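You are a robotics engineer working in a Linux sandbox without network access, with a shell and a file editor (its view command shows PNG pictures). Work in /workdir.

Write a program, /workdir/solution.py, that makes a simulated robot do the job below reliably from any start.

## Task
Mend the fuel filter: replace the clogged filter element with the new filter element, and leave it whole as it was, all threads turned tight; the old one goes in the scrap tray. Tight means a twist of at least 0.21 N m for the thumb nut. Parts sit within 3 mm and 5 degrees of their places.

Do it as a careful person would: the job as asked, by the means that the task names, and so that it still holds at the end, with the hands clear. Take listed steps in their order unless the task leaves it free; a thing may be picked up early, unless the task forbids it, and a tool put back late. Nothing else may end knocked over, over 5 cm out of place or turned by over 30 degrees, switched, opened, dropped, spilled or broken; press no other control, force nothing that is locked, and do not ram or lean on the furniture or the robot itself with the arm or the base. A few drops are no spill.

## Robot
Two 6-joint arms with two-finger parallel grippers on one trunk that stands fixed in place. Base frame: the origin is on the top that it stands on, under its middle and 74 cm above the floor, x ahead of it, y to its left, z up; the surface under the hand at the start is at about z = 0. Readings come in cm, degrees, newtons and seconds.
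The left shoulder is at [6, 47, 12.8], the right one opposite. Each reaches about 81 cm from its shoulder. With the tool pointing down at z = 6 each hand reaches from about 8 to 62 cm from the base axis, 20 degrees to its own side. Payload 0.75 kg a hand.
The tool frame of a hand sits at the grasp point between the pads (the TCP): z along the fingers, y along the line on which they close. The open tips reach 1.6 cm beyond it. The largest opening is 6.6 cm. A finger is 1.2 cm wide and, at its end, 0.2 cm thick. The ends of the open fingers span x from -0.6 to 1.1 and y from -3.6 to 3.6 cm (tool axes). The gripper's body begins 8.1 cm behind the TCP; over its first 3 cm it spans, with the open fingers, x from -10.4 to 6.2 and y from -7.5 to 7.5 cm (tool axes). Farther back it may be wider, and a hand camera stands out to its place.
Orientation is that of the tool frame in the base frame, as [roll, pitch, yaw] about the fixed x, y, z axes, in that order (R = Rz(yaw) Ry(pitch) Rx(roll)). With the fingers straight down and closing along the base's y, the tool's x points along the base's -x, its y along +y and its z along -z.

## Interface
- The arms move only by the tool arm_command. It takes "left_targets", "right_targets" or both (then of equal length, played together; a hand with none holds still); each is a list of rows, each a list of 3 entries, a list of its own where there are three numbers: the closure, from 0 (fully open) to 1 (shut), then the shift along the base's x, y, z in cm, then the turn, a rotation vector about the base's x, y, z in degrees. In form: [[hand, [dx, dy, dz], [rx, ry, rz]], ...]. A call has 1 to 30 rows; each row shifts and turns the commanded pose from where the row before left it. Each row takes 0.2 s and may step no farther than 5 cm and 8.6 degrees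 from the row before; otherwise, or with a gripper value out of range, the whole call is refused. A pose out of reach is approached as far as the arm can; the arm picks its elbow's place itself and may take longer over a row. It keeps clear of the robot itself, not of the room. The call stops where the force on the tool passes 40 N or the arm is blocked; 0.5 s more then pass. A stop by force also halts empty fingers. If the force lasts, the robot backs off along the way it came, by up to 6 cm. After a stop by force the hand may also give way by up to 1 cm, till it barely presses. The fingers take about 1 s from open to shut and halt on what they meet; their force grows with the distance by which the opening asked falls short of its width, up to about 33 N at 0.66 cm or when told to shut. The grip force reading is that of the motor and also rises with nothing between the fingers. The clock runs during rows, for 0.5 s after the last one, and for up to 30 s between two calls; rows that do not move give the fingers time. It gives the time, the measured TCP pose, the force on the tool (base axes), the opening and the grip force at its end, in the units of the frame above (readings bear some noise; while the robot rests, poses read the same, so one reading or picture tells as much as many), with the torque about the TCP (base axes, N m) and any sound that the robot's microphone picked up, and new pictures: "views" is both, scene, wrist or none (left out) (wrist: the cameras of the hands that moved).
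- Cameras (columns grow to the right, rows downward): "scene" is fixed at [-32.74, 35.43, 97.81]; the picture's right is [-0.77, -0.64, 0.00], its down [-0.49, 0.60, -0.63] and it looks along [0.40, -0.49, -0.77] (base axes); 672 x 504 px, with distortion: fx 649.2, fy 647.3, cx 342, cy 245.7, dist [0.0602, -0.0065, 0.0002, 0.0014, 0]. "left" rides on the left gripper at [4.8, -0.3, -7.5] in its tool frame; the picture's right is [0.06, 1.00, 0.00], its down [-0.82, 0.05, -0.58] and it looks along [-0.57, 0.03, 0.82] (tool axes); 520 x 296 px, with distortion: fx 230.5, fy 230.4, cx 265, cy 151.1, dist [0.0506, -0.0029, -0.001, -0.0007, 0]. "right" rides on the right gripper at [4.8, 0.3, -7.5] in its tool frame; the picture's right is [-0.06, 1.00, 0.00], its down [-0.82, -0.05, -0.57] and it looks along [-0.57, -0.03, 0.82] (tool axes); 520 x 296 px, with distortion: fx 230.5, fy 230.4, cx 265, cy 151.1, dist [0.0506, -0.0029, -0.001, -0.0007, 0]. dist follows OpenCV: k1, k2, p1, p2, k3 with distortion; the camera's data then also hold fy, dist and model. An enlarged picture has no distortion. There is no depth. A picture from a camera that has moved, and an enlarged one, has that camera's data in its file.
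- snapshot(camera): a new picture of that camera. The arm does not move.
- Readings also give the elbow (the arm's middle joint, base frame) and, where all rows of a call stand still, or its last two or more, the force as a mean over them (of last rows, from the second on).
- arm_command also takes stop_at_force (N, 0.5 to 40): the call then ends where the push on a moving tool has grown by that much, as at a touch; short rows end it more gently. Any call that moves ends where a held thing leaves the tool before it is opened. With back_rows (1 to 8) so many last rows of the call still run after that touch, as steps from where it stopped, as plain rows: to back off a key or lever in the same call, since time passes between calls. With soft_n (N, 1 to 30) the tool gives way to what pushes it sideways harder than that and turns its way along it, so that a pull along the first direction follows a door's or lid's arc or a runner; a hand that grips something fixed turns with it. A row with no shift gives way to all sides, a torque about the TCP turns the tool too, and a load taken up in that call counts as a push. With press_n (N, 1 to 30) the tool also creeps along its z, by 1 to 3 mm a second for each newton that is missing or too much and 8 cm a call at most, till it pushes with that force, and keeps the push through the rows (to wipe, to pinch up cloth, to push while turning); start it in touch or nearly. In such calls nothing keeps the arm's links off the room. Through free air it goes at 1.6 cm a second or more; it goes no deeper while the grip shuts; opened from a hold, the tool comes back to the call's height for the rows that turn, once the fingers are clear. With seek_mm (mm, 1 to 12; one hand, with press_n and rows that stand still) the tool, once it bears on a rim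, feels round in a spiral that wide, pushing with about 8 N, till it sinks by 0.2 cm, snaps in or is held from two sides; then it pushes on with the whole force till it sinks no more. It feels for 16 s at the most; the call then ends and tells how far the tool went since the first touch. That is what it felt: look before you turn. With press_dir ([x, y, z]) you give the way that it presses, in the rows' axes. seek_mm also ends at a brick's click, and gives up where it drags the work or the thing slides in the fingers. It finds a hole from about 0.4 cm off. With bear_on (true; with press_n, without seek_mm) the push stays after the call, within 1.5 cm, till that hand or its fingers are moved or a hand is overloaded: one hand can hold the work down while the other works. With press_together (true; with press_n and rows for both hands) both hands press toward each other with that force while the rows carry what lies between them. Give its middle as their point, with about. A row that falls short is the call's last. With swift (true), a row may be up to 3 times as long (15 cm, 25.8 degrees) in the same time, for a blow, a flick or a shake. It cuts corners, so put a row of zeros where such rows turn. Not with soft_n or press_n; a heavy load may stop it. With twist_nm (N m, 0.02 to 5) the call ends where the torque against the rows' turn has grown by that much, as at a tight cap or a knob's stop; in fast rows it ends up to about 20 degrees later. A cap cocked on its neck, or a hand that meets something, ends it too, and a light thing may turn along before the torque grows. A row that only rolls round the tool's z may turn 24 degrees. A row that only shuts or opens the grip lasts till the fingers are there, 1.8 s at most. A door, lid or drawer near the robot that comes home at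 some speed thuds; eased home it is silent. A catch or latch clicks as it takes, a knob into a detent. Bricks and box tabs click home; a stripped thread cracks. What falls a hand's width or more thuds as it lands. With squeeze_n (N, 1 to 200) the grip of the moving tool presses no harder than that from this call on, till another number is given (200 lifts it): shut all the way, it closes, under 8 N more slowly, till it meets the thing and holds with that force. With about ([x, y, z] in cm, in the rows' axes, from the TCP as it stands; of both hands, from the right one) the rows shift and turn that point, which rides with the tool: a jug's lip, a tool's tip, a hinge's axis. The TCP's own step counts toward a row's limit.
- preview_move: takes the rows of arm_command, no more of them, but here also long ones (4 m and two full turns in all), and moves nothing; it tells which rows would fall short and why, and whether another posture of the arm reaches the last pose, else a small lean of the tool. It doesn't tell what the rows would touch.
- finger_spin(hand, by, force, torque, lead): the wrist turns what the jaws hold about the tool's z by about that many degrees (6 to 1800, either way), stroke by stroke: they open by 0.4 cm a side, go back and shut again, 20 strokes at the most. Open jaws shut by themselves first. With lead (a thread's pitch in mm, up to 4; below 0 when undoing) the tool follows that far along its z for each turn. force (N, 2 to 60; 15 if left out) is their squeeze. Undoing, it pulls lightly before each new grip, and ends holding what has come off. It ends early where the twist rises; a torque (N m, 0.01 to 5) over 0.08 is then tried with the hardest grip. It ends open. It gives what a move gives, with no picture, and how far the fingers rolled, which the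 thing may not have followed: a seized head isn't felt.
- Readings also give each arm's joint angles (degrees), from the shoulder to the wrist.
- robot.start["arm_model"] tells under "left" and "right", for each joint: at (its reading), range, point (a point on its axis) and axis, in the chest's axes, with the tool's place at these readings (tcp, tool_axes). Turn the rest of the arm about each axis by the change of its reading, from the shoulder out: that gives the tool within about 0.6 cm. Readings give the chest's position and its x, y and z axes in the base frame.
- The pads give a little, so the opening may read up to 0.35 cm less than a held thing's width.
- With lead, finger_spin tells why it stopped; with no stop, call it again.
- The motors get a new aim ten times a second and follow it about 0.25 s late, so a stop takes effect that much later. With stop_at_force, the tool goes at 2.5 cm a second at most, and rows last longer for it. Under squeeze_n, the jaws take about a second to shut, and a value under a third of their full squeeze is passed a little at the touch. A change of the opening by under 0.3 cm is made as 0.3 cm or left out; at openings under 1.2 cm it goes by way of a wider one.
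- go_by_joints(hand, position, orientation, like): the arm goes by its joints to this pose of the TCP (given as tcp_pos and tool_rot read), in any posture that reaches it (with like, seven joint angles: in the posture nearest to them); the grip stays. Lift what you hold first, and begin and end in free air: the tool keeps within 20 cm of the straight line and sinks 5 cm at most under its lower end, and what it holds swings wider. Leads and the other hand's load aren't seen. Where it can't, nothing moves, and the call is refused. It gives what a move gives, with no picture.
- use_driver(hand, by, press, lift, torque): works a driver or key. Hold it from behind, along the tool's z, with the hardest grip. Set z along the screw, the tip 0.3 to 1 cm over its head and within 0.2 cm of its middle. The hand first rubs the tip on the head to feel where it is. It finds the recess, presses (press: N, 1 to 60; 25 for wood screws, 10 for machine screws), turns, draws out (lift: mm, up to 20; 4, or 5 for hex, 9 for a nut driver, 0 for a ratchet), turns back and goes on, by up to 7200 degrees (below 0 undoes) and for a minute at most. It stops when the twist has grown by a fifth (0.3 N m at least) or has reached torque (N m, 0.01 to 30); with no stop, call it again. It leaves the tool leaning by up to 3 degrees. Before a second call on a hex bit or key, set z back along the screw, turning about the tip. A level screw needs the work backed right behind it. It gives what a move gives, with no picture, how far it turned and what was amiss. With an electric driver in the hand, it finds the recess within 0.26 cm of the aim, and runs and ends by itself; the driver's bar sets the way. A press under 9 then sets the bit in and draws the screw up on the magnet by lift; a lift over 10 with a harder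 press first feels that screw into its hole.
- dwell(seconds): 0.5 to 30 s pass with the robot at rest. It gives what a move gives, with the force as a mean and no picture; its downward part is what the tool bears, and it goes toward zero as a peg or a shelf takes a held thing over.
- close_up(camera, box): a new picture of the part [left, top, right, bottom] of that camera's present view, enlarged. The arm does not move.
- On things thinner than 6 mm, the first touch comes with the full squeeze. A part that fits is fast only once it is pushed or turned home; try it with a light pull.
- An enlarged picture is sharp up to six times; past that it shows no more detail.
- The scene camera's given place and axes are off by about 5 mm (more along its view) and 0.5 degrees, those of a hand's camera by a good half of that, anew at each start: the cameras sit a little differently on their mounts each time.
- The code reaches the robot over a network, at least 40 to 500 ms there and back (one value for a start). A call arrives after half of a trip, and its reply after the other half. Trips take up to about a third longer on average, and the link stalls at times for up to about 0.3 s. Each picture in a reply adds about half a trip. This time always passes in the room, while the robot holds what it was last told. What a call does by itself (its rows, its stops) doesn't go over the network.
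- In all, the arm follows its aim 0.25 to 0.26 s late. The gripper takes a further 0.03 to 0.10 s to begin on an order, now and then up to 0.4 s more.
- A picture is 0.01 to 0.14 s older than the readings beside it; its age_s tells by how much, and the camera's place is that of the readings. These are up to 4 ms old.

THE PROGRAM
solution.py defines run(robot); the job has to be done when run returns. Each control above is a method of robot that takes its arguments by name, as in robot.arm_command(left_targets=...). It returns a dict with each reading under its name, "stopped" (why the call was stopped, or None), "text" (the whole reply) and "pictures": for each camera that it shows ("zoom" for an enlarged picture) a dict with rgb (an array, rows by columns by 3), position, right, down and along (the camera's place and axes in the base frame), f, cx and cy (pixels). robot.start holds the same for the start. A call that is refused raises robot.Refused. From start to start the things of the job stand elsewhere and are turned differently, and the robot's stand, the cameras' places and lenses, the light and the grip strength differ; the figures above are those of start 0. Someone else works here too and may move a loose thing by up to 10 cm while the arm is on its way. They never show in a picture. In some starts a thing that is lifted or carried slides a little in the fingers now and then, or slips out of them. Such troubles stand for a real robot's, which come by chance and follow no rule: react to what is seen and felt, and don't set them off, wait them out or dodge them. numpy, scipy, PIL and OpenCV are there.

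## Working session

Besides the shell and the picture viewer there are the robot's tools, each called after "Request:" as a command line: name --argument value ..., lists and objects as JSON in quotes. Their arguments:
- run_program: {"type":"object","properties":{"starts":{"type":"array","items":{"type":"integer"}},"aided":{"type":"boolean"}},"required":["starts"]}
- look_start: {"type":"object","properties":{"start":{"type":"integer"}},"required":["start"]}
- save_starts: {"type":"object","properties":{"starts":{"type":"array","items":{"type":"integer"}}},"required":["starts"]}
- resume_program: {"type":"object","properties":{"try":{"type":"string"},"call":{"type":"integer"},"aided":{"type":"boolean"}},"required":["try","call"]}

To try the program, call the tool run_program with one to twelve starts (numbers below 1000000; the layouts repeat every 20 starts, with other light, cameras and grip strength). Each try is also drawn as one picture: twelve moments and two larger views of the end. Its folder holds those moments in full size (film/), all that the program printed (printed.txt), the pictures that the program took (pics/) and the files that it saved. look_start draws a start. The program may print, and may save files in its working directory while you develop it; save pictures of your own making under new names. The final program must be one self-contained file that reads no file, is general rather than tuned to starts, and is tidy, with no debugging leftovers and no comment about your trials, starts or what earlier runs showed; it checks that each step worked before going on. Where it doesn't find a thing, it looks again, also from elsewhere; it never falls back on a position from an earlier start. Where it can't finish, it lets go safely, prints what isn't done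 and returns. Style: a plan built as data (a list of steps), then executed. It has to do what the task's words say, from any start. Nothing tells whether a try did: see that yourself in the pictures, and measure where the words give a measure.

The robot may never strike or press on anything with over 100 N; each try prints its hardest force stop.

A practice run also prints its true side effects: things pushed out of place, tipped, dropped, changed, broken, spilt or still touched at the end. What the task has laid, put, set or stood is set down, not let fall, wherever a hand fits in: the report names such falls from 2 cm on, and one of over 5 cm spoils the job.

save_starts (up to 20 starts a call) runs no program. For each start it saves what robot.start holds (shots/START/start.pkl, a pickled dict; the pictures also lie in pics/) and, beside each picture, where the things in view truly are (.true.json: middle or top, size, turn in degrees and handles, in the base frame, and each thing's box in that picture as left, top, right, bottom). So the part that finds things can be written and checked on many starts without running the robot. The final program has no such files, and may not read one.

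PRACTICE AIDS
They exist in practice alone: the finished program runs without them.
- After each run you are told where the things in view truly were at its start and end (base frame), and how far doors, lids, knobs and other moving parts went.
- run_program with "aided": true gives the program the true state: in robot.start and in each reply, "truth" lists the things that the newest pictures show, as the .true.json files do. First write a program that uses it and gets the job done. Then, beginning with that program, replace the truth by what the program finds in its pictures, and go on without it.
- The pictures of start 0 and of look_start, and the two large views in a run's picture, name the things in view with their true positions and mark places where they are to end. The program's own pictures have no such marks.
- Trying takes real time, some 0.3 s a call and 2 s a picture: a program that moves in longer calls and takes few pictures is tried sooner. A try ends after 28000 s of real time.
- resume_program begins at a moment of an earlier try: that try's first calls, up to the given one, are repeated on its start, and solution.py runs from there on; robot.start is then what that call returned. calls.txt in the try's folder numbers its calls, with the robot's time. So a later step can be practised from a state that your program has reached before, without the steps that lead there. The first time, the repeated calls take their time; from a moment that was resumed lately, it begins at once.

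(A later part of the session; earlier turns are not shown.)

View /workdir/pics/moved_068.png

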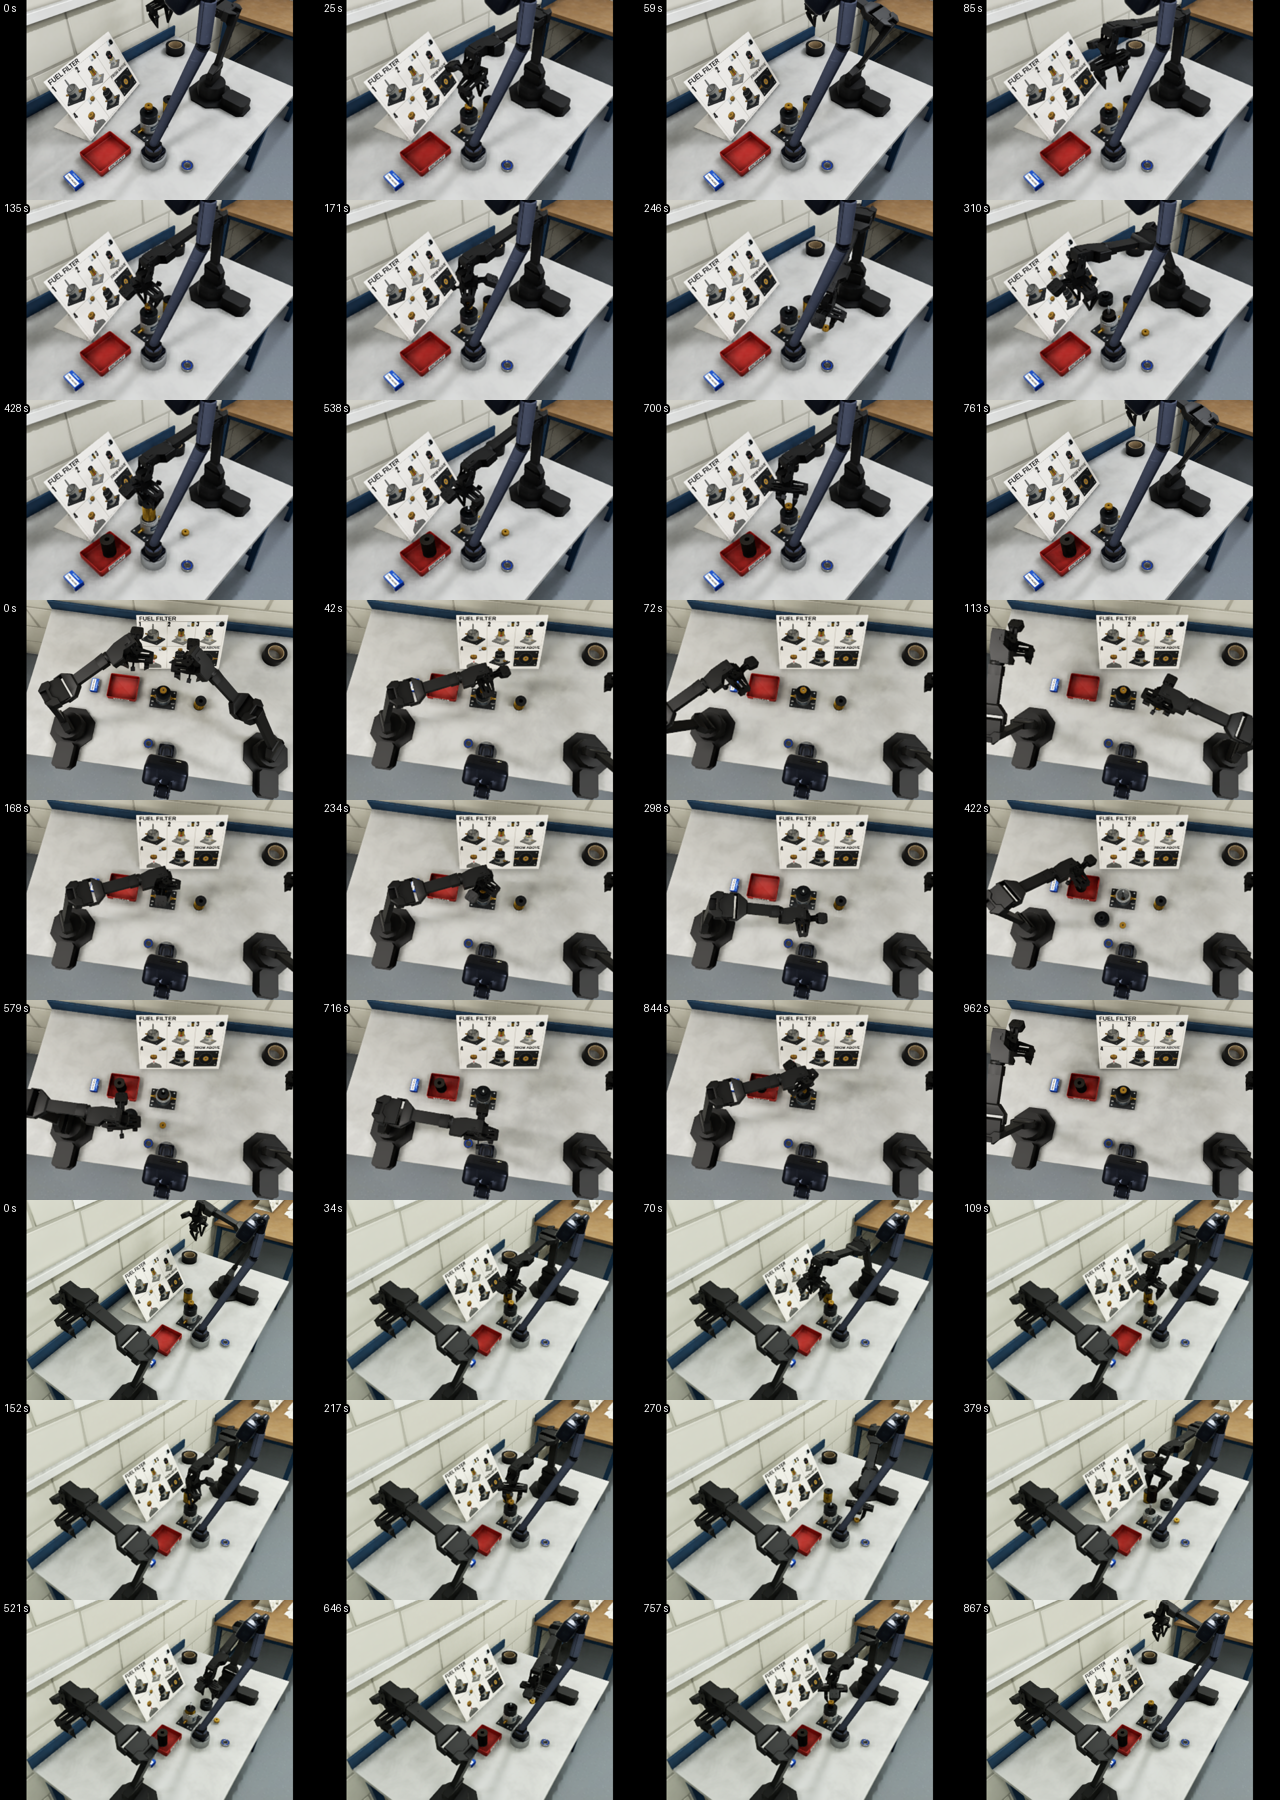

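Request:
run_program --starts '[6010,6011,6012,6013,6014,6015,6016,6017,6018,6019]'

```text
start 6010: the program ran to its end; ended at 849 s after 500 calls; force stops 0; side effects: none; picture: runs/069_start6010/film.png
truly, at the start (base frame, cm): new filter element middle [28.4, -13.1, 4.1], turned 98.0 degrees; filter cover middle [27.0, 5.0, 9.7], turned -90.0 degrees; thumb nut middle [27.0, 5.0, 13.5], turned -90.0 degrees; scrap top [30.0, 26.0, 0.4], turned -90.0 degrees; scrap tray middle [30.0, 26.0, 1.8], turned -90.0 degrees; leaflet middle [58.3, 1.5, 13.3], turned -95.0 degrees; valve pack middle [29.4, 41.0, 1.1], turned 180.0 degrees; ball bearing middle [3.4, 9.0, 0.7], turned -97.0 degrees; duct tape middle [59.0, -50.0, 2.4], turned -30.0 degrees
truly, at the end (base frame, cm): filter cover middle [26.9, 5.0, 9.7], turned -96.0 degrees; thumb nut middle [27.0, 5.0, 13.5], turned 53.0 degrees; clogged filter element middle [29.5, 27.3, 4.5], turned -66.0 degrees; scrap top [30.0, 26.0, 0.4], turned -90.0 degrees; valve pack middle [29.4, 41.0, 1.1], turned 180.0 degrees; scrap tray middle [30.0, 26.0, 1.8], turned -90.0 degrees; duct tape middle [59.0, -50.0, 2.4], turned -30.0 degrees
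Done: the filter is whole and tight with the new element, and the old one is in the scrap tray.

start 6011: the program ran to its end; ended at 845 s after 537 calls; force stops 0; side effects: none; picture: runs/069_start6011/film.png
truly, at the start (base frame, cm): new filter element middle [36.9, -11.9, 4.1], turned 90.0 degrees; filter cover middle [27.0, 5.0, 9.7], turned -90.0 degrees; thumb nut middle [27.0, 5.0, 13.5], turned -90.0 degrees; scrap top [30.0, 26.0, 0.4], turned -90.0 degrees; scrap tray middle [30.0, 26.0, 1.8], turned -90.0 degrees; leaflet middle [58.4, 8.2, 13.3], turned -86.0 degrees; valve pack middle [29.4, 41.0, 1.1], turned 180.0 degrees; ball bearing middle [3.4, 9.0, 0.7], turned -97.0 degrees
truly, at the end (base frame, cm): filter cover middle [27.0, 5.0, 9.7], turned -97.0 degrees; thumb nut middle [27.0, 5.0, 13.5], turned 62.0 degrees; clogged filter element middle [29.9, 27.3, 4.5], turned -105.0 degrees; scrap top [30.0, 26.0, 0.4], turned -90.0 degrees; valve pack middle [29.4, 41.0, 1.1], turned 180.0 degrees; scrap tray middle [30.0, 26.0, 1.8], turned -90.0 degrees; duct tape middle [59.0, -50.0, 2.4], turned -30.0 degrees
start the thumb nut on its thread: the thumb nut slipped out of the fingers
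Done: the filter is whole and tight with the new element, and the old one is in the scrap tray.

start 6012: the program ran to its end; ended at 2362 s after 1292 calls; force stops 0; side effects: none; picture: runs/069_start6012/film.png
truly, at the start (base frame, cm): new filter element middle [22.3, -18.2, 4.1], turned -85.0 degrees; filter cover middle [27.0, 5.0, 9.7], turned -90.0 degrees; thumb nut middle [27.0, 5.0, 13.5], turned -90.0 degrees; scrap top [30.0, 26.0, 0.4], turned -90.0 degrees; scrap tray middle [30.0, 26.0, 1.8], turned -90.0 degrees; leaflet middle [54.0, 6.7, 13.3], turned -101.0 degrees; valve pack middle [29.4, 41.0, 1.1], turned 180.0 degrees; ball bearing middle [3.4, 9.0, 0.7], turned -97.0 degrees
truly, at the end (base frame, cm): filter cover middle [27.0, 5.0, 9.7], turned -96.0 degrees; thumb nut middle [27.0, 5.0, 13.5], turned -1.0 degrees; clogged filter element middle [30.3, 27.4, 4.5], turned -66.0 degrees; scrap top [30.0, 26.0, 0.4], turned -90.0 degrees; valve pack middle [29.4, 41.0, 1.1], turned 180.0 degrees; scrap tray middle [30.0, 26.0, 1.8], turned -90.0 degrees; duct tape middle [59.0, -50.0, 2.4], turned -30.0 degrees
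start the thumb nut on its thread: the thumb nut slipped out of the fingers
start the thumb nut on its thread: the thumb nut could not be brought into the right grip
start the thumb nut on its thread: the thumb nut slipped out of the fingers
start the thumb nut on its thread: the thumb nut slipped out of the fingers
start the thumb nut on its thread: the thumb nut slipped out of the fingers
start the thumb nut on its thread: the thumb nut could not be brought into the right grip
Done: the filter is whole and tight with the new element, and the old one is in the scrap tray.

start 6013: the program ran to its end; ended at 779 s after 500 calls; force stops 0; side effects: none; picture: runs/069_start6013/film.png
truly, at the start (base frame, cm): new filter element middle [21.4, -22.8, 4.1], turned 126.0 degrees; filter cover middle [12.0, -10.0, 9.7], turned -90.0 degrees; thumb nut middle [12.0, -10.0, 13.5], turned -90.0 degrees; scrap top [15.0, 11.0, 0.4], turned -90.0 degrees; duct tape middle [44.0, -65.0, 2.4], turned -30.0 degrees; leaflet middle [42.2, -13.7, 13.3], turned -102.0 degrees; valve pack middle [14.4, 26.0, 1.1], turned 180.0 degrees
truly, at the end (base frame, cm): filter cover middle [12.0, -10.0, 9.7], turned -85.0 degrees; thumb nut middle [12.0, -10.0, 13.5], turned 57.0 degrees; clogged filter element middle [15.2, 9.4, 4.5], turned -90.0 degrees; scrap top [15.0, 11.0, 0.4], turned -90.0 degrees; duct tape middle [44.0, -65.0, 2.4], turned -30.0 degrees; valve pack middle [14.4, 26.0, 1.1], turned 180.0 degrees; leaflet middle [42.2, -13.7, 13.3], turned -102.0 degrees
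Done: the filter is whole and tight with the new element, and the old one is in the scrap tray.

start 6014: the program ran to its end; ended at 743 s after 489 calls; force stops 0; side effects: none; picture: runs/069_start6014/film.png
truly, at the start (base frame, cm): new filter element middle [6.1, -21.2, 4.1], turned 93.0 degrees; filter cover middle [12.0, -10.0, 9.7], turned -90.0 degrees; thumb nut middle [12.0, -10.0, 13.5], turned -90.0 degrees; scrap top [15.0, 11.0, 0.4], turned -90.0 degrees; duct tape middle [44.0, -65.0, 2.4], turned -30.0 degrees; valve pack middle [14.4, 26.0, 1.1], turned 180.0 degrees
truly, at the end (base frame, cm): filter cover middle [12.0, -10.0, 9.7], turned -87.0 degrees; thumb nut middle [12.0, -10.0, 13.5], turned 53.0 degrees; clogged filter element middle [14.9, 11.1, 4.5], turned -89.0 degrees; scrap top [15.0, 11.0, 0.4], turned -90.0 degrees; duct tape middle [44.0, -65.0, 2.4], turned -30.0 degrees; valve pack middle [14.4, 26.0, 1.1], turned 180.0 degrees
put the new element in: the new element is not where it was
Done: the filter is whole and tight with the new element, and the old one is in the scrap tray.

start 6015: the program ran to its end; ended at 740 s after 485 calls; force stops 0; side effects: none; picture: runs/069_start6015/film.png
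truly, at the start (base frame, cm): new filter element middle [15.2, -23.4, 4.1], turned -105.0 degrees; filter cover middle [12.0, -10.0, 9.7], turned -90.0 degrees; thumb nut middle [12.0, -10.0, 13.5], turned -90.0 degrees; scrap top [15.0, 11.0, 0.4], turned -90.0 degrees; leaflet middle [39.0, -15.6, 13.3], turned -88.0 degrees; valve pack middle [14.4, 26.0, 1.1], turned 180.0 degrees
truly, at the end (base frame, cm): filter cover middle [11.9, -10.0, 9.7], turned -82.0 degrees; thumb nut middle [12.0, -10.0, 13.5], turned 53.0 degrees; clogged filter element middle [14.7, 9.5, 4.5], turned -74.0 degrees; scrap top [15.0, 11.0, 0.4], turned -90.0 degrees; duct tape middle [44.0, -65.0, 2.4], turned -30.0 degrees; valve pack middle [14.4, 26.0, 1.1], turned 180.0 degrees; leaflet middle [39.0, -15.6, 13.3], turned -88.0 degrees
Done: the filter is whole and tight with the new element, and the old one is in the scrap tray.

start 6016: the program ran to its end; ended at 771 s after 489 calls; force stops 0; side effects: none; picture: runs/069_start6016/film.png
truly, at the start (base frame, cm): new filter element middle [10.9, -24.4, 4.1], turned -32.0 degrees; filter cover middle [12.0, -10.0, 9.7], turned -90.0 degrees; thumb nut middle [12.0, -10.0, 13.5], turned -90.0 degrees; scrap top [15.0, 11.0, 0.4], turned -90.0 degrees; valve pack middle [14.4, 26.0, 1.1], turned 180.0 degrees; leaflet middle [33.6, -0.6, 13.3], turned -88.0 degrees
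truly, at the end (base frame, cm): new filter element middle [12.1, -10.0, 5.9], turned -30.0 degrees; filter cover middle [11.9, -9.9, 9.7], turned -113.0 degrees; thumb nut middle [12.0, -10.0, 13.5], turned 30.0 degrees; clogged filter element middle [15.0, 9.3, 4.5], turned -120.0 degrees; scrap top [15.0, 11.0, 0.4], turned -90.0 degrees; duct tape middle [44.0, -65.0, 2.4], turned -30.0 degrees; valve pack middle [14.4, 26.0, 1.1], turned 180.0 degrees
Looking for the filter again: the filter is not where it seemed to be
Done: the filter is whole and tight with the new element, and the old one is in the scrap tray.

start 6017: the program ran to its end; ended at 768 s after 471 calls; force stops 0; side effects: none; picture: runs/069_start6017/film.png
truly, at the start (base frame, cm): new filter element middle [15.6, -22.6, 4.1], turned 147.0 degrees; filter cover middle [27.0, -15.0, 9.7], turned -90.0 degrees; thumb nut middle [27.0, -15.0, 13.5], turned -90.0 degrees; scrap top [30.0, 6.0, 0.4], turned -90.0 degrees; valve pack middle [29.4, 21.0, 1.1], turned 180.0 degrees; duct tape middle [59.0, -70.0, 2.4], turned -30.0 degrees
truly, at the end (base frame, cm): filter cover middle [27.0, -15.1, 9.7], turned -89.0 degrees; thumb nut middle [27.0, -15.0, 13.5], turned 52.0 degrees; clogged filter element middle [29.5, 4.7, 4.5], turned -67.0 degrees; scrap top [30.0, 6.0, 0.4], turned -90.0 degrees; valve pack middle [29.4, 21.0, 1.1], turned 180.0 degrees
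Done: the filter is whole and tight with the new element, and the old one is in the scrap tray.

start 6018: the program ran to its end; ended at 867 s after 521 calls; force stops 0; side effects: none; picture: runs/069_start6018/film.png
truly, at the start (base frame, cm): new filter element middle [20.5, -26.0, 4.1], turned -40.0 degrees; filter cover middle [12.0, -10.0, 9.7], turned -90.0 degrees; thumb nut middle [12.0, -10.0, 13.5], turned -90.0 degrees; scrap top [15.0, 11.0, 0.4], turned -90.0 degrees; duct tape middle [44.0, -65.0, 2.4], turned -30.0 degrees; valve pack middle [14.4, 26.0, 1.1], turned 180.0 degrees
truly, at the end (base frame, cm): filter cover middle [12.0, -9.9, 9.7], turned -85.0 degrees; thumb nut middle [12.0, -10.0, 13.5], turned 53.0 degrees; clogged filter element middle [14.8, 11.0, 4.5], turned -84.0 degrees; scrap top [15.0, 11.0, 0.4], turned -90.0 degrees; duct tape middle [44.0, -65.0, 2.4], turned -30.0 degrees; valve pack middle [14.4, 26.0, 1.1], turned 180.0 degrees
set the cover aside: the cover slipped out of the fingers
put the clogged element in the scrap tray: the clogged element slipped out of the fingers
Done: the filter is whole and tight with the new element, and the old one is in the scrap tray.

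start 6019: the program ran to its end; ended at 907 s after 516 calls; force stops 0; side effects: none; picture: runs/069_start6019/film.png
truly, at the start (base frame, cm): new filter element middle [11.2, 18.9, 4.1], turned -102.0 degrees; filter cover middle [13.0, 5.0, 9.7], turned 90.0 degrees; thumb nut middle [13.0, 5.0, 13.5], turned 90.0 degrees; scrap top [10.0, -16.0, 0.4], turned 90.0 degrees; ball bearing middle [36.6, 1.0, 0.7], turned 83.0 degrees; valve pack middle [10.6, -31.0, 1.1], turned 0.0 degrees
truly, at the end (base frame, cm): new filter element middle [13.0, 5.0, 5.9], turned -99.0 degrees; filter cover middle [12.9, 4.9, 9.7], turned 85.0 degrees; thumb nut middle [13.0, 5.0, 13.5], turned -134.0 degrees; clogged filter element middle [9.7, -17.2, 4.5], turned 91.0 degrees; scrap top [10.0, -15.9, 0.4], turned 90.0 degrees; valve pack middle [10.6, -31.0, 1.1], turned 0.0 degrees
put the new element in: the new element slipped out of the fingers
Done: the filter is whole and tight with the new element, and the old one is in the scrap tray.
```

View /workdir/runs/069_start6012/film.png

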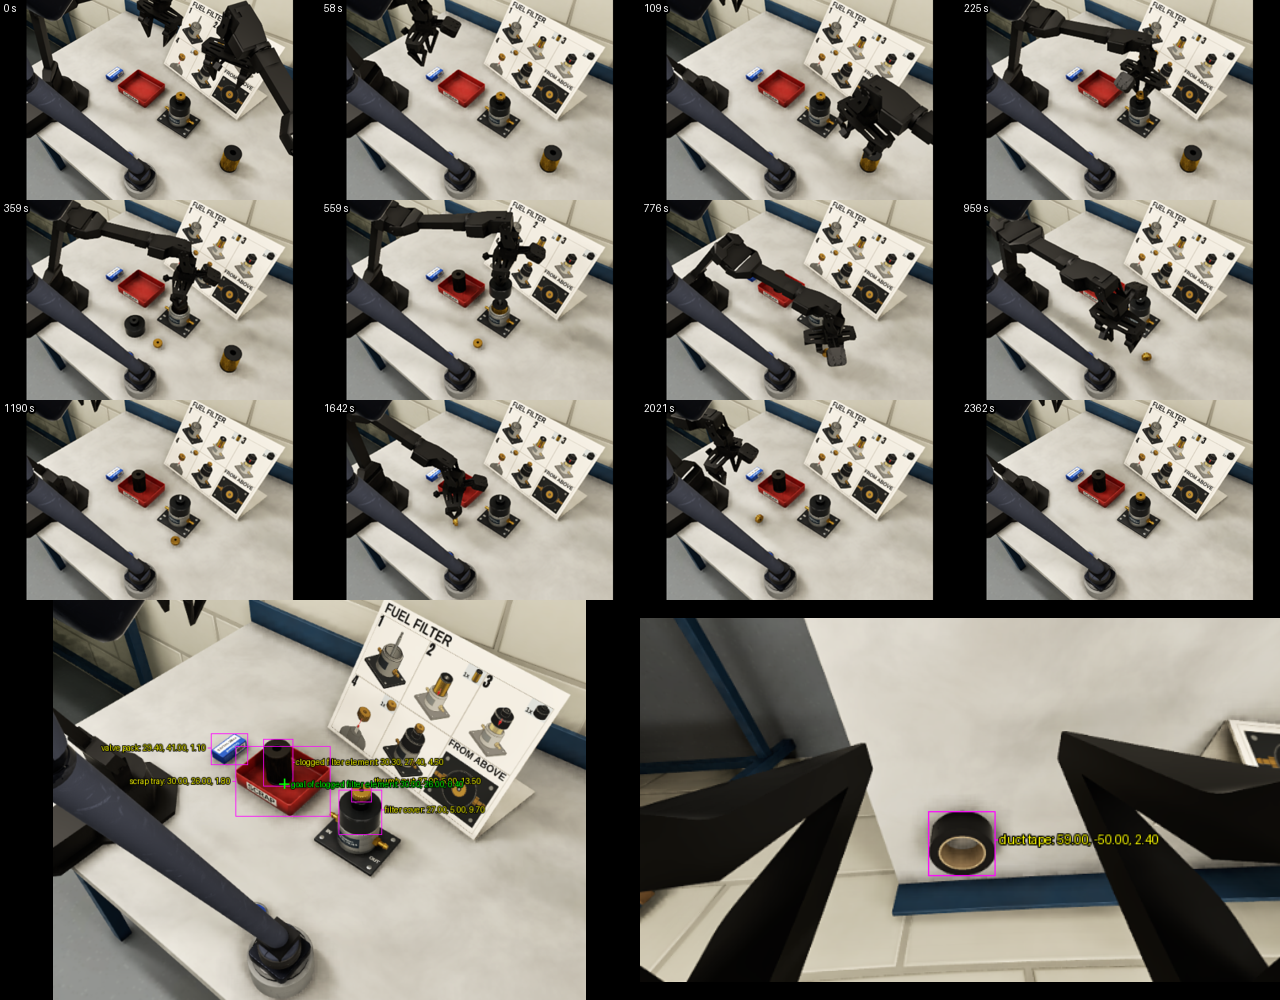

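```bash
cd /workdir; ls runs/069_start6012/film; ls runs/069_start6012/pics | grep png | tr '\n' ' '; echo; tail -30 runs/069_start6012/calls.txt | tr '\n' ';'; cat mont.py
```

```text
00_0s.png
01_58s.png
02_109s.png
03_225s.png
04_359s.png
05_559s.png
06_776s.png
07_959s.png
08_1190s.png
09_1642s.png
10_2021s.png
11_2362s.png
000_left.png 000_right.png 000_scene.png 004_scene.png 008_left.png 010_zoom.png 011_zoom.png 014_zoom.png 017_zoom.png 019_zoom.png 020_zoom.png 023_left.png 027_left.png 030_left.png 033_scene.png 035_left.png 038_scene.png 042_right.png 044_zoom.png 045_zoom.png 048_zoom.png 051_zoom.png 053_zoom.png 054_zoom.png 057_zoom.png 059_zoom.png 062_zoom.png 1007_zoom.png 1020_zoom.png 1022_zoom.png 1024_zoom.png 1028_zoom.png 1033_zoom.png 1044_zoom.png 1055_zoom.png 1071_zoom.png 1073_zoom.png 1075_zoom.png 1079_zoom.png 1081_zoom.png 1091_zoom.png 1097_zoom.png 1113_zoom.png 1115_zoom.png 1117_zoom.png 1121_zoom.png 1124_zoom.png 1134_zoom.png 1143_zoom.png 1158_zoom.png 1161_zoom.png 1163_zoom.png 1167_zoom.png 1170_zoom.png 1180_zoom.png 1191_zoom.png 1205_zoom.png 1207_zoom.png 1209_zoom.png 1213_zoom.png 1217_zoom.png 1225_zoom.png 1234_zoom.png 1248_zoom.png 1352_zoom.png 1354_left.png 1356_left.png 150_zoom.png 166_zoom.png 185_zoom.png 197_zoom.png 200_left.png 202_left.png 229_zoom.png 250_left.png 252_left.png 253_zoom.png 259_zoom.png 264_zoom.png 276_zoom.png 284_zoom.png 328_zoom.png 335_zoom.png 338_zoom.png 347_zoom.png 358_zoom.png 387_zoom.png 391_zoom.png 394_zoom.png 402_zoom.png 411_left.png 413_zoom.png 415_zoom.png 417_zoom.png 422_zoom.png 425_zoom.png 435_zoom.png 447_zoom.png 464_zoom.png 466_zoom.png 468_zoom.png 473_zoom.png 475_zoom.png 485_zoom.png 493_zoom.png 509_zoom.png 511_zoom.png 513_zoom.png 518_zoom.png 520_zoom.png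 530_zoom.png 536_zoom.png 552_zoom.png 554_zoom.png 556_zoom.png 560_zoom.png 562_zoom.png 574_zoom.png 583_zoom.png 597_zoom.png 599_zoom.png 602_zoom.png 606_zoom.png 608_zoom.png 619_zoom.png 627_zoom.png 640_zoom.png 642_zoom.png 644_zoom.png 648_zoom.png 650_zoom.png 661_zoom.png 666_zoom.png 682_zoom.png 684_zoom.png 686_zoom.png 694_zoom.png 696_zoom.png 706_zoom.png 717_right.png 723_zoom.png 725_zoom.png 727_zoom.png 731_zoom.png 733_zoom.png 742_zoom.png 752_zoom.png 755_zoom.png 757_zoom.png 759_left.png 761_zoom.png 763_zoom.png 765_zoom.png 772_zoom.png 775_zoom.png 785_zoom.png 791_zoom.png 807_zoom.png 809_zoom.png 811_zoom.png 816_zoom.png 818_zoom.png 828_zoom.png 836_zoom.png 851_zoom.png 853_zoom.png 855_zoom.png 860_zoom.png 863_zoom.png 873_zoom.png 884_left.png 886_zoom.png 888_zoom.png 890_zoom.png 894_zoom.png 896_zoom.png 907_zoom.png 917_zoom.png 933_zoom.png 935_zoom.png 937_zoom.png 941_zoom.png 945_zoom.png 955_zoom.png 960_zoom.png 975_zoom.png 977_zoom.png 979_zoom.png 983_zoom.png 985_zoom.png 996_zoom.png 
1263 2314.5 s arm_command;1264 2316.1 s arm_command;1265 2317.6 s arm_command;1266 2319.2 s arm_command;1267 2320.7 s arm_command;1268 2322.3 s arm_command;1269 2323.8 s arm_command;1270 2325.3 s arm_command;1271 2326.9 s arm_command;1272 2328.4 s arm_command;1273 2330.0 s arm_command;1274 2331.6 s arm_command;1275 2333.1 s arm_command;1276 2334.7 s arm_command;1277 2336.3 s arm_command;1278 2337.8 s arm_command;1279 2339.4 s arm_command;1280 2340.8 s arm_command;1281 2342.1 s arm_command;1282 2343.4 s arm_command;1283 2345.0 s arm_command;1284 2347.6 s arm_command;1285 2347.9 s close_up;1286 2352.1 s arm_command;1287 2352.3 s snapshot;1288 2354.7 s arm_command;1289 2355.0 s snapshot;1290 2356.9 s arm_command;1291 2361.1 s arm_command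;1292 2362.3 s arm_command;import sys
from PIL import Image, ImageDraw
def mont(files, out, cols=2, scale=1.0):
    ims=[Image.open(f).convert('RGB') for f in files]
    ims=[i.resize((int(i.width*scale),int(i.height*scale)),Image.LANCZOS) if scale!=1 else i for i in ims]
    rows=[ims[i:i+cols] for i in range(0,len(ims),cols)]
    W=max(sum(i.width for i in r) for r in rows); H=sum(max(i.height for i in r) for r in rows)
    M=Image.new('RGB',(W,H)); y=0; k=0; d=ImageDraw.Draw(M)
    for r in rows:
        x=0
        for i in r:
            M.paste(i,(x,y)); d.text((x+3,y+2),files[k].split('/')[-1][:-4],fill=(255,0,255)); x+=i.width; k+=1
        y+=max(i.height for i in r)
    M.save(out)
if __name__=='__main__':
    mont(sys.argv[3:],'/workdir/pics/m.png',int(sys.argv[1]),float(sys.argv[2]))
```

```bash
cd /workdir && P=runs/069_start6012/pics; F=""; for n in 387 391 394 402 411 413 415 417 422 425 435 447 464 466 468 473 475 485 493 509 511 513 518 520 530 536 552 554 556 560 562 574 583 597 599 602 606 608 619 627 640 642 644 648 650 661 666 682 684 686 694 696 706 717; do F="$F $(ls $P/${n}_*.png)"; done; python3 mont.py 6 0.5 $F; cp pics/m.png pics/m1.png; F=""; for n in 723 725 727 731 733 742 752 755 757 759 761 763 765 772 775 785 791 807 809 811 816 818 828 836 851 853 855 860 863 873 884 886 888 890 894 896 907 917 933 935 937 941 945 955 960 975 977 979 983 985 996 1007 1020 1022; do F="$F $(ls $P/${n}_*.png)"; done; python3 mont.py 6 0.5 $F; cp pics/m.png pics/m2.png; F=""; for n in 1024 1028 1033 1044 1055 1071 1073 1075 1079 1081 1091 1097 1113 1115 1117 1121 1124 1134 1143 1158 1161 1163 1167 1170 1180 1191 1205 1207 1209 1213 1217 1225 1234 1248 1352; do F="$F $(ls $P/${n}_*.png)"; done; python3 mont.py 6 0.5 $F; cp pics/m.png pics/m3.png
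```

```text
(no output)
```

View /workdir/pics/m1.png

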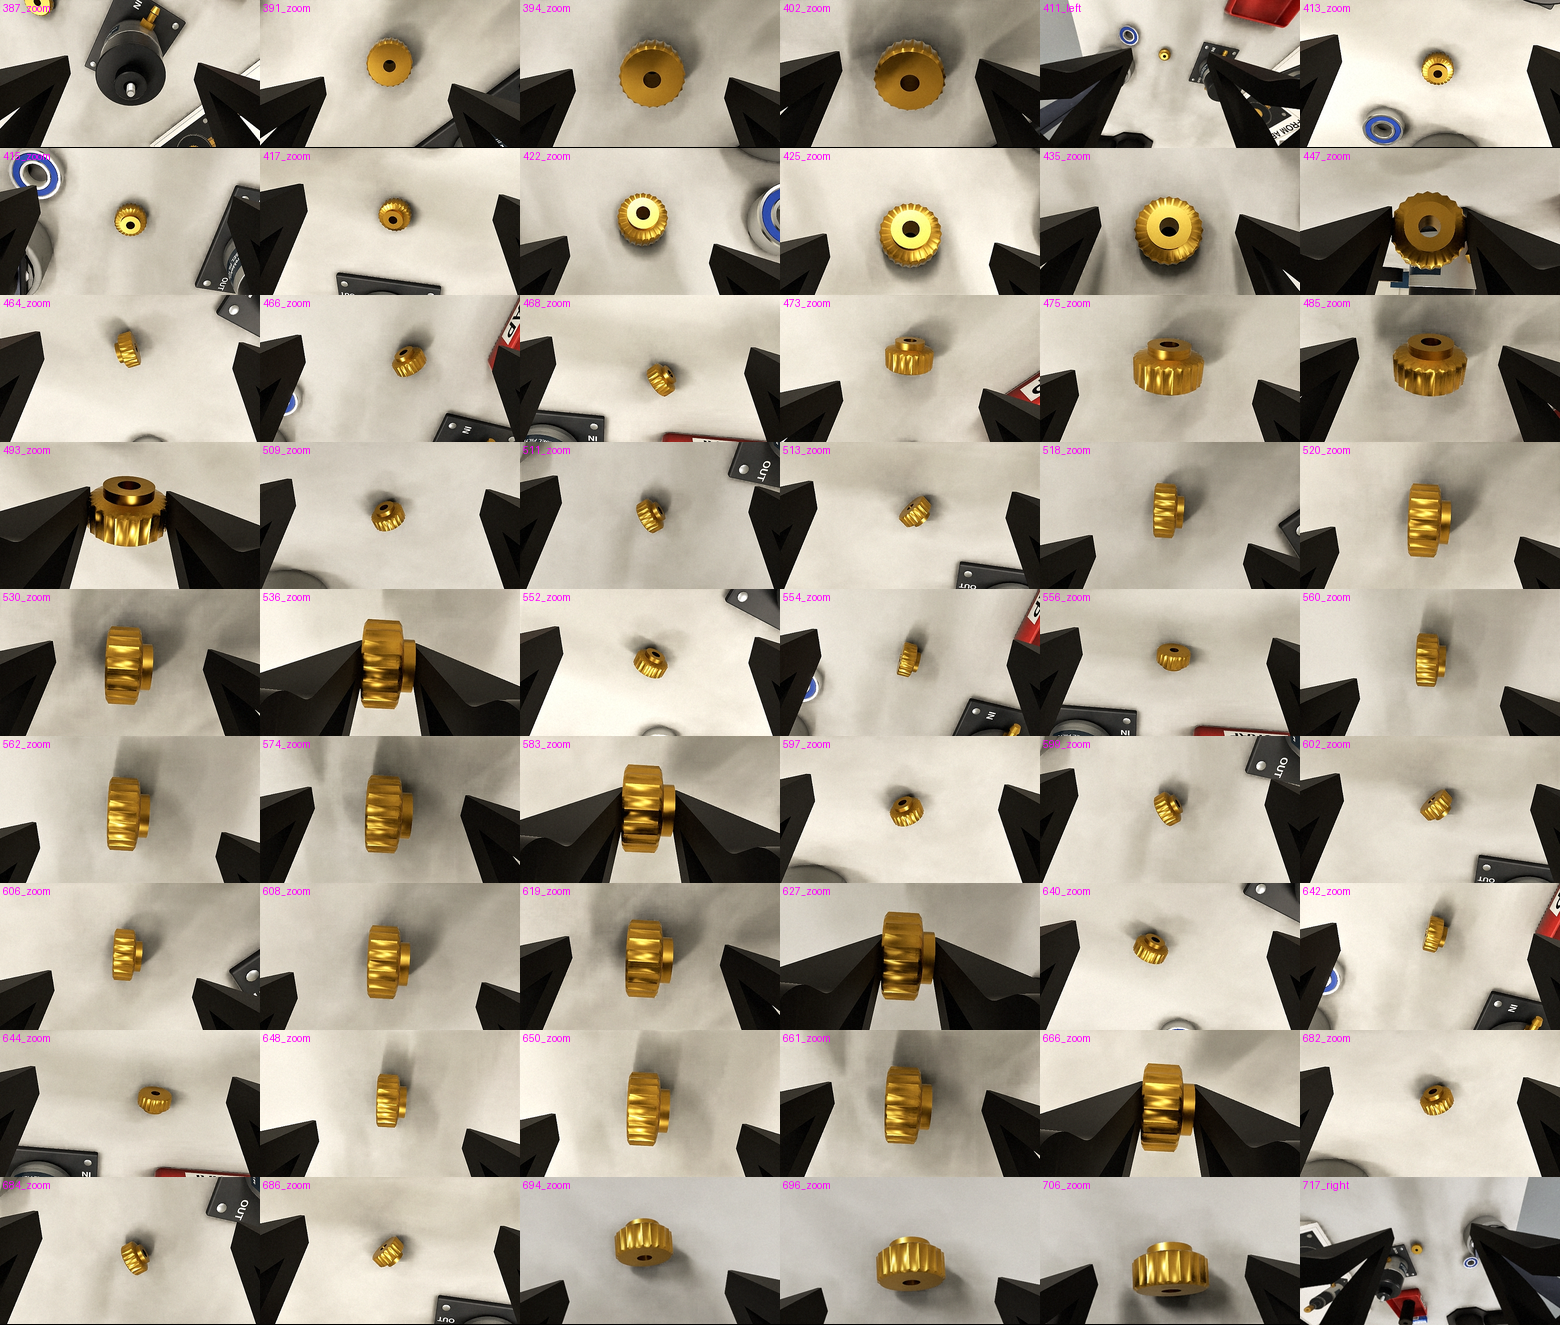

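View /workdir/pics/m2.png

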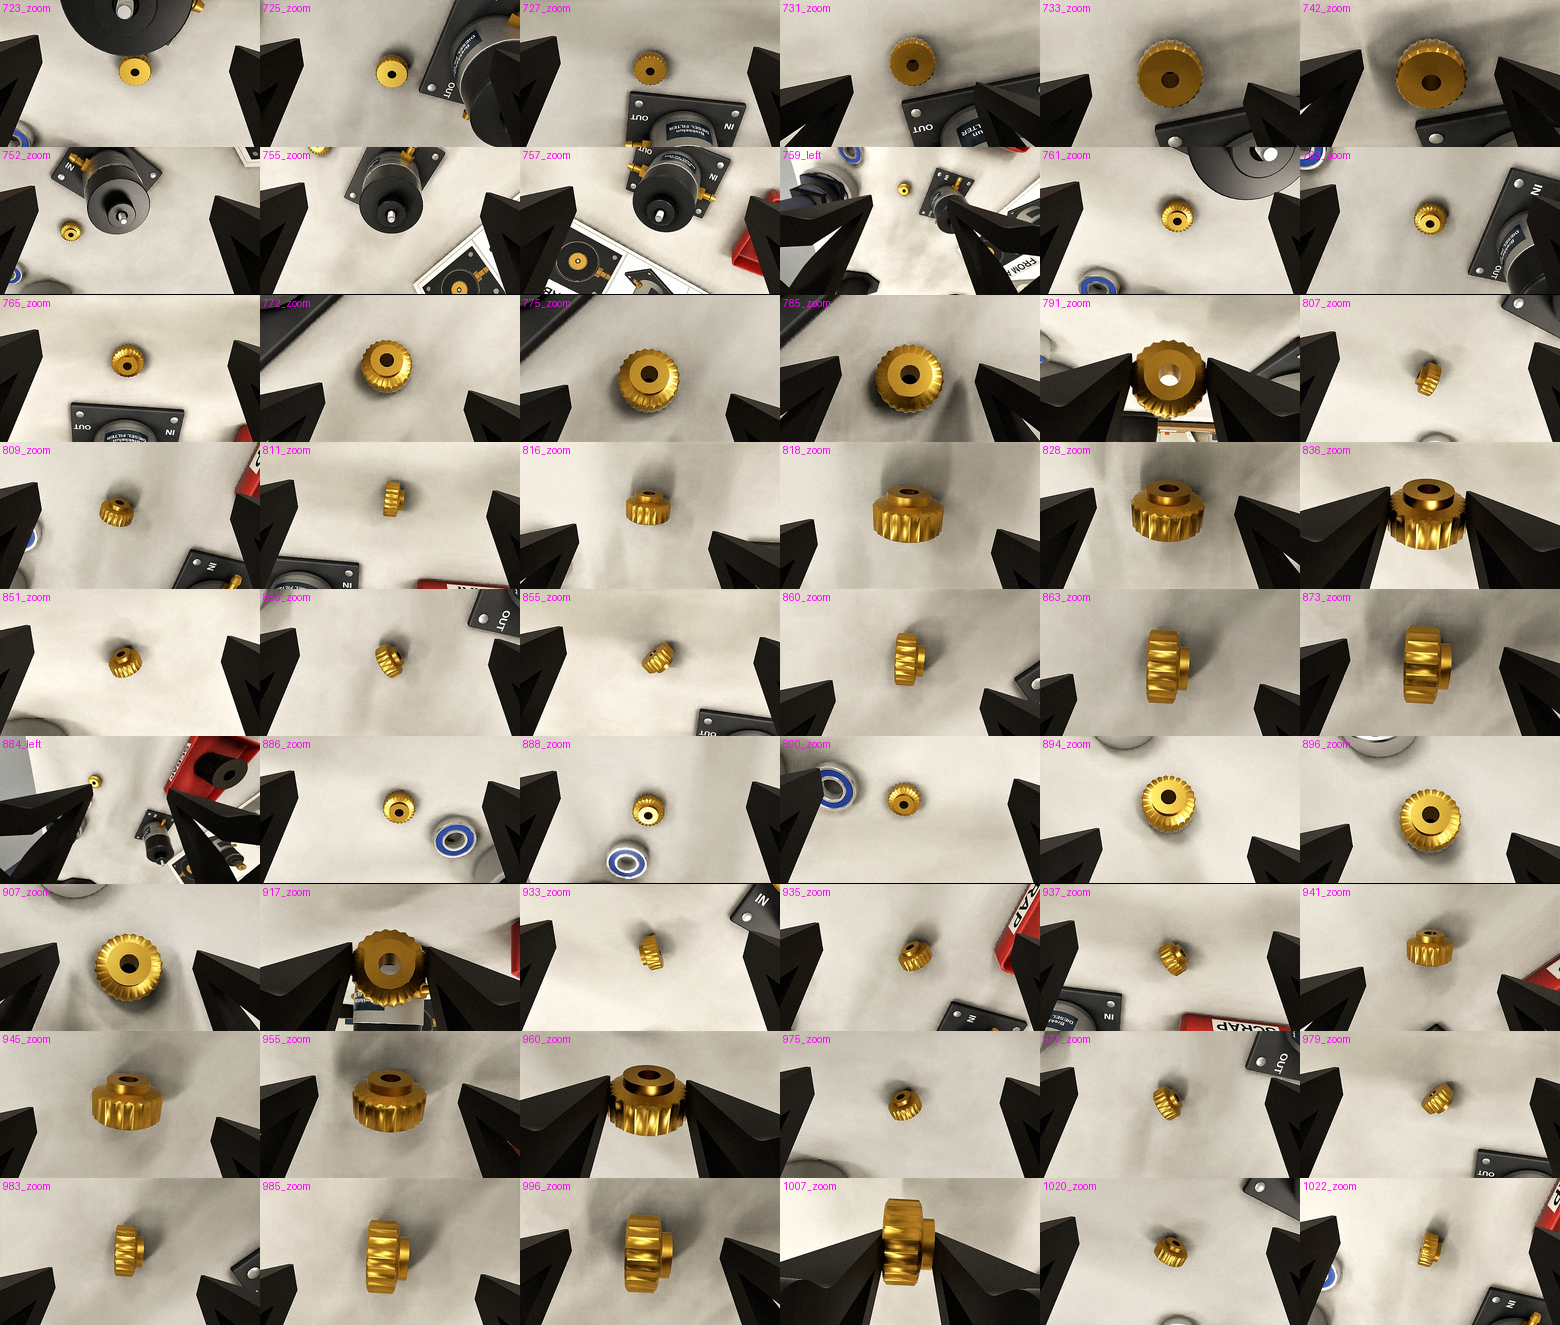

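View /workdir/pics/m3.png

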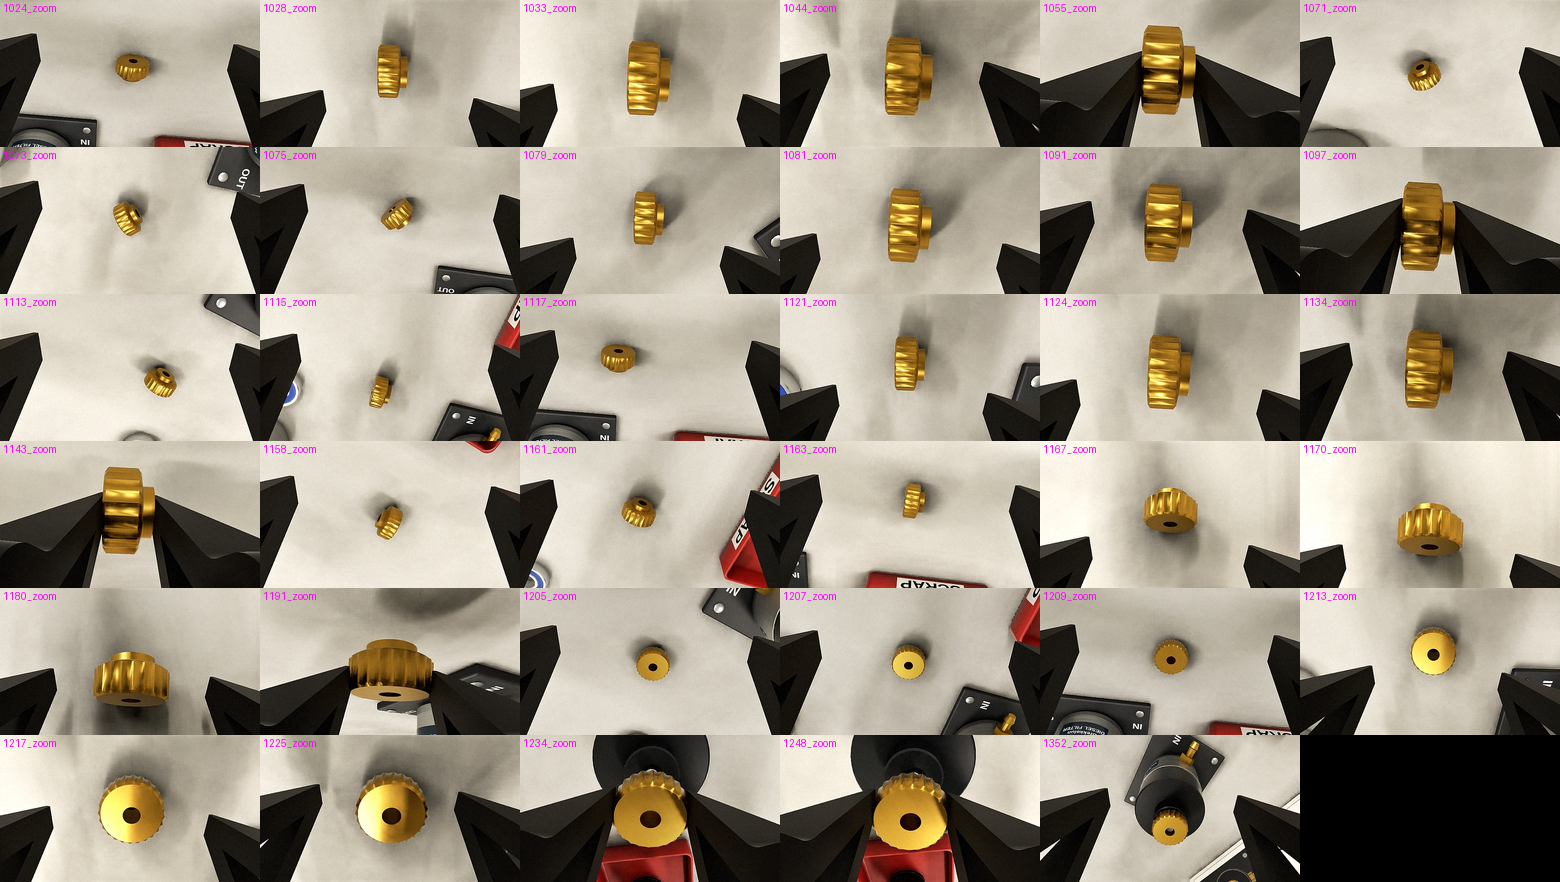

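```bash
cd /workdir && cat dev/feas3.py; echo ------; cat dev/lib.py; echo -----; cat dev/sub.py; ls runs/066_start31*/state_* | head -0; for d in runs/066_*; do echo $d $(ls $d | grep state_ | tr '\n' ' '); done
```

```text
src=sys_src=__import__('sys').argv[1]
exec(open('/workdir/dev/feas.py').read().split("if __name__")[0].replace('/workdir/src/',src+'/'))
for path in sys.argv[3:]:
    job=restore(Rb,path); b=job.bench; line=path.split('/')[1]; t=time.time()
    for key,leans in (('nut',[0,90,90,180]),('cover',[0,90,139.4,180]),('new',[90])):
        p=b.parts[key]; st=p.state,p.pose; R=[]
        for spot,l,pose in cases(job,key,leans,int(sys.argv[2])):
            p.state,p.pose=LOOSE,pose; A={h:h.alike(p,pose) for h in job.hands}
            R.append(any(h.stance(p,A[h],g) for h in job.hands for g in [*p.grips,*p.makeshifts]))
        p.state,p.pose=st; line+=f' | {key} {1-np.mean(R):.3f}'
    _print(line,f'{time.time()-t:.0f}s',flush=True)
------
import glob,json,pickle,os,sys
exec(''.join(open(f).read() for f in sorted(glob.glob('/workdir/src/*.py'))))
np.set_printoptions(precision=2,suppress=True,linewidth=200)
def load(png):
    j=json.load(open(png[:-4]+'.json')); j['rgb']=cv2.imread(png)[...,::-1].copy(); return j
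-----
def sub(f,a,b):
    f='/workdir/'+f; s=open(f).read(); assert s.count(a)==1,(f,s.count(a),a); open(f,'w').write(s.replace(a,b))
runs/066_start3112 state_0.pkl state_121.pkl state_138.pkl state_16.pkl state_216.pkl state_23.pkl state_266.pkl state_27.pkl state_432.pkl state_48.pkl state_496.pkl state_550.pkl
runs/066_start3113 state_0.pkl state_120.pkl state_136.pkl state_16.pkl state_167.pkl state_222.pkl state_23.pkl state_29.pkl state_296.pkl state_354.pkl state_390.pkl state_41.pkl state_480.pkl state_484.pkl
runs/066_start3114 state_0.pkl state_115.pkl state_132.pkl state_164.pkl state_17.pkl state_217.pkl state_24.pkl state_29.pkl state_325.pkl state_41.pkl state_410.pkl state_447.pkl state_549.pkl state_553.pkl
runs/066_start3115 state_0.pkl state_106.pkl state_14.pkl state_161.pkl state_190.pkl state_21.pkl state_238.pkl state_26.pkl state_340.pkl state_36.pkl state_639.pkl state_847.pkl state_941.pkl state_945.pkl
runs/066_start3116 state_0.pkl state_119.pkl state_138.pkl state_16.pkl state_188.pkl state_23.pkl state_244.pkl state_29.pkl state_39.pkl state_448.pkl state_647.pkl state_682.pkl state_778.pkl state_782.pkl
runs/066_start3117 state_0.pkl state_105.pkl state_115.pkl state_147.pkl state_16.pkl state_196.pkl state_23.pkl state_263.pkl state_27.pkl state_318.pkl state_37.pkl state_715.pkl state_815.pkl state_820.pkl
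runs/066_start3118 state_0.pkl state_104.pkl state_120.pkl state_152.pkl state_16.pkl state_203.pkl state_23.pkl state_28.pkl state_37.pkl state_393.pkl state_444.pkl state_483.pkl state_574.pkl state_578.pkl
runs/066_start3119 state_0.pkl state_112.pkl state_128.pkl state_155.pkl state_16.pkl state_226.pkl state_23.pkl state_28.pkl state_38.pkl state_407.pkl state_461.pkl state_510.pkl state_619.pkl state_625.pkl
runs/066_start3120 state_0.pkl state_127.pkl state_137.pkl state_15.pkl state_170.pkl state_22.pkl state_223.pkl state_28.pkl state_354.pkl state_416.pkl state_44.pkl state_493.pkl state_594.pkl state_598.pkl
runs/066_start3123 state_0.pkl state_111.pkl state_128.pkl state_16.pkl state_182.pkl state_23.pkl state_237.pkl state_27.pkl state_299.pkl state_36.pkl state_381.pkl state_418.pkl state_509.pkl state_513.pkl
runs/066_start3126 state_0.pkl state_140.pkl state_156.pkl state_16.pkl state_192.pkl state_23.pkl state_246.pkl state_33.pkl state_349.pkl state_460.pkl state_538.pkl state_54.pkl state_641.pkl state_645.pkl
runs/066_start3128 state_0.pkl state_105.pkl state_121.pkl state_147.pkl state_15.pkl state_200.pkl state_22.pkl state_28.pkl state_299.pkl state_37.pkl state_415.pkl state_568.pkl state_672.pkl state_676.pkl
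```

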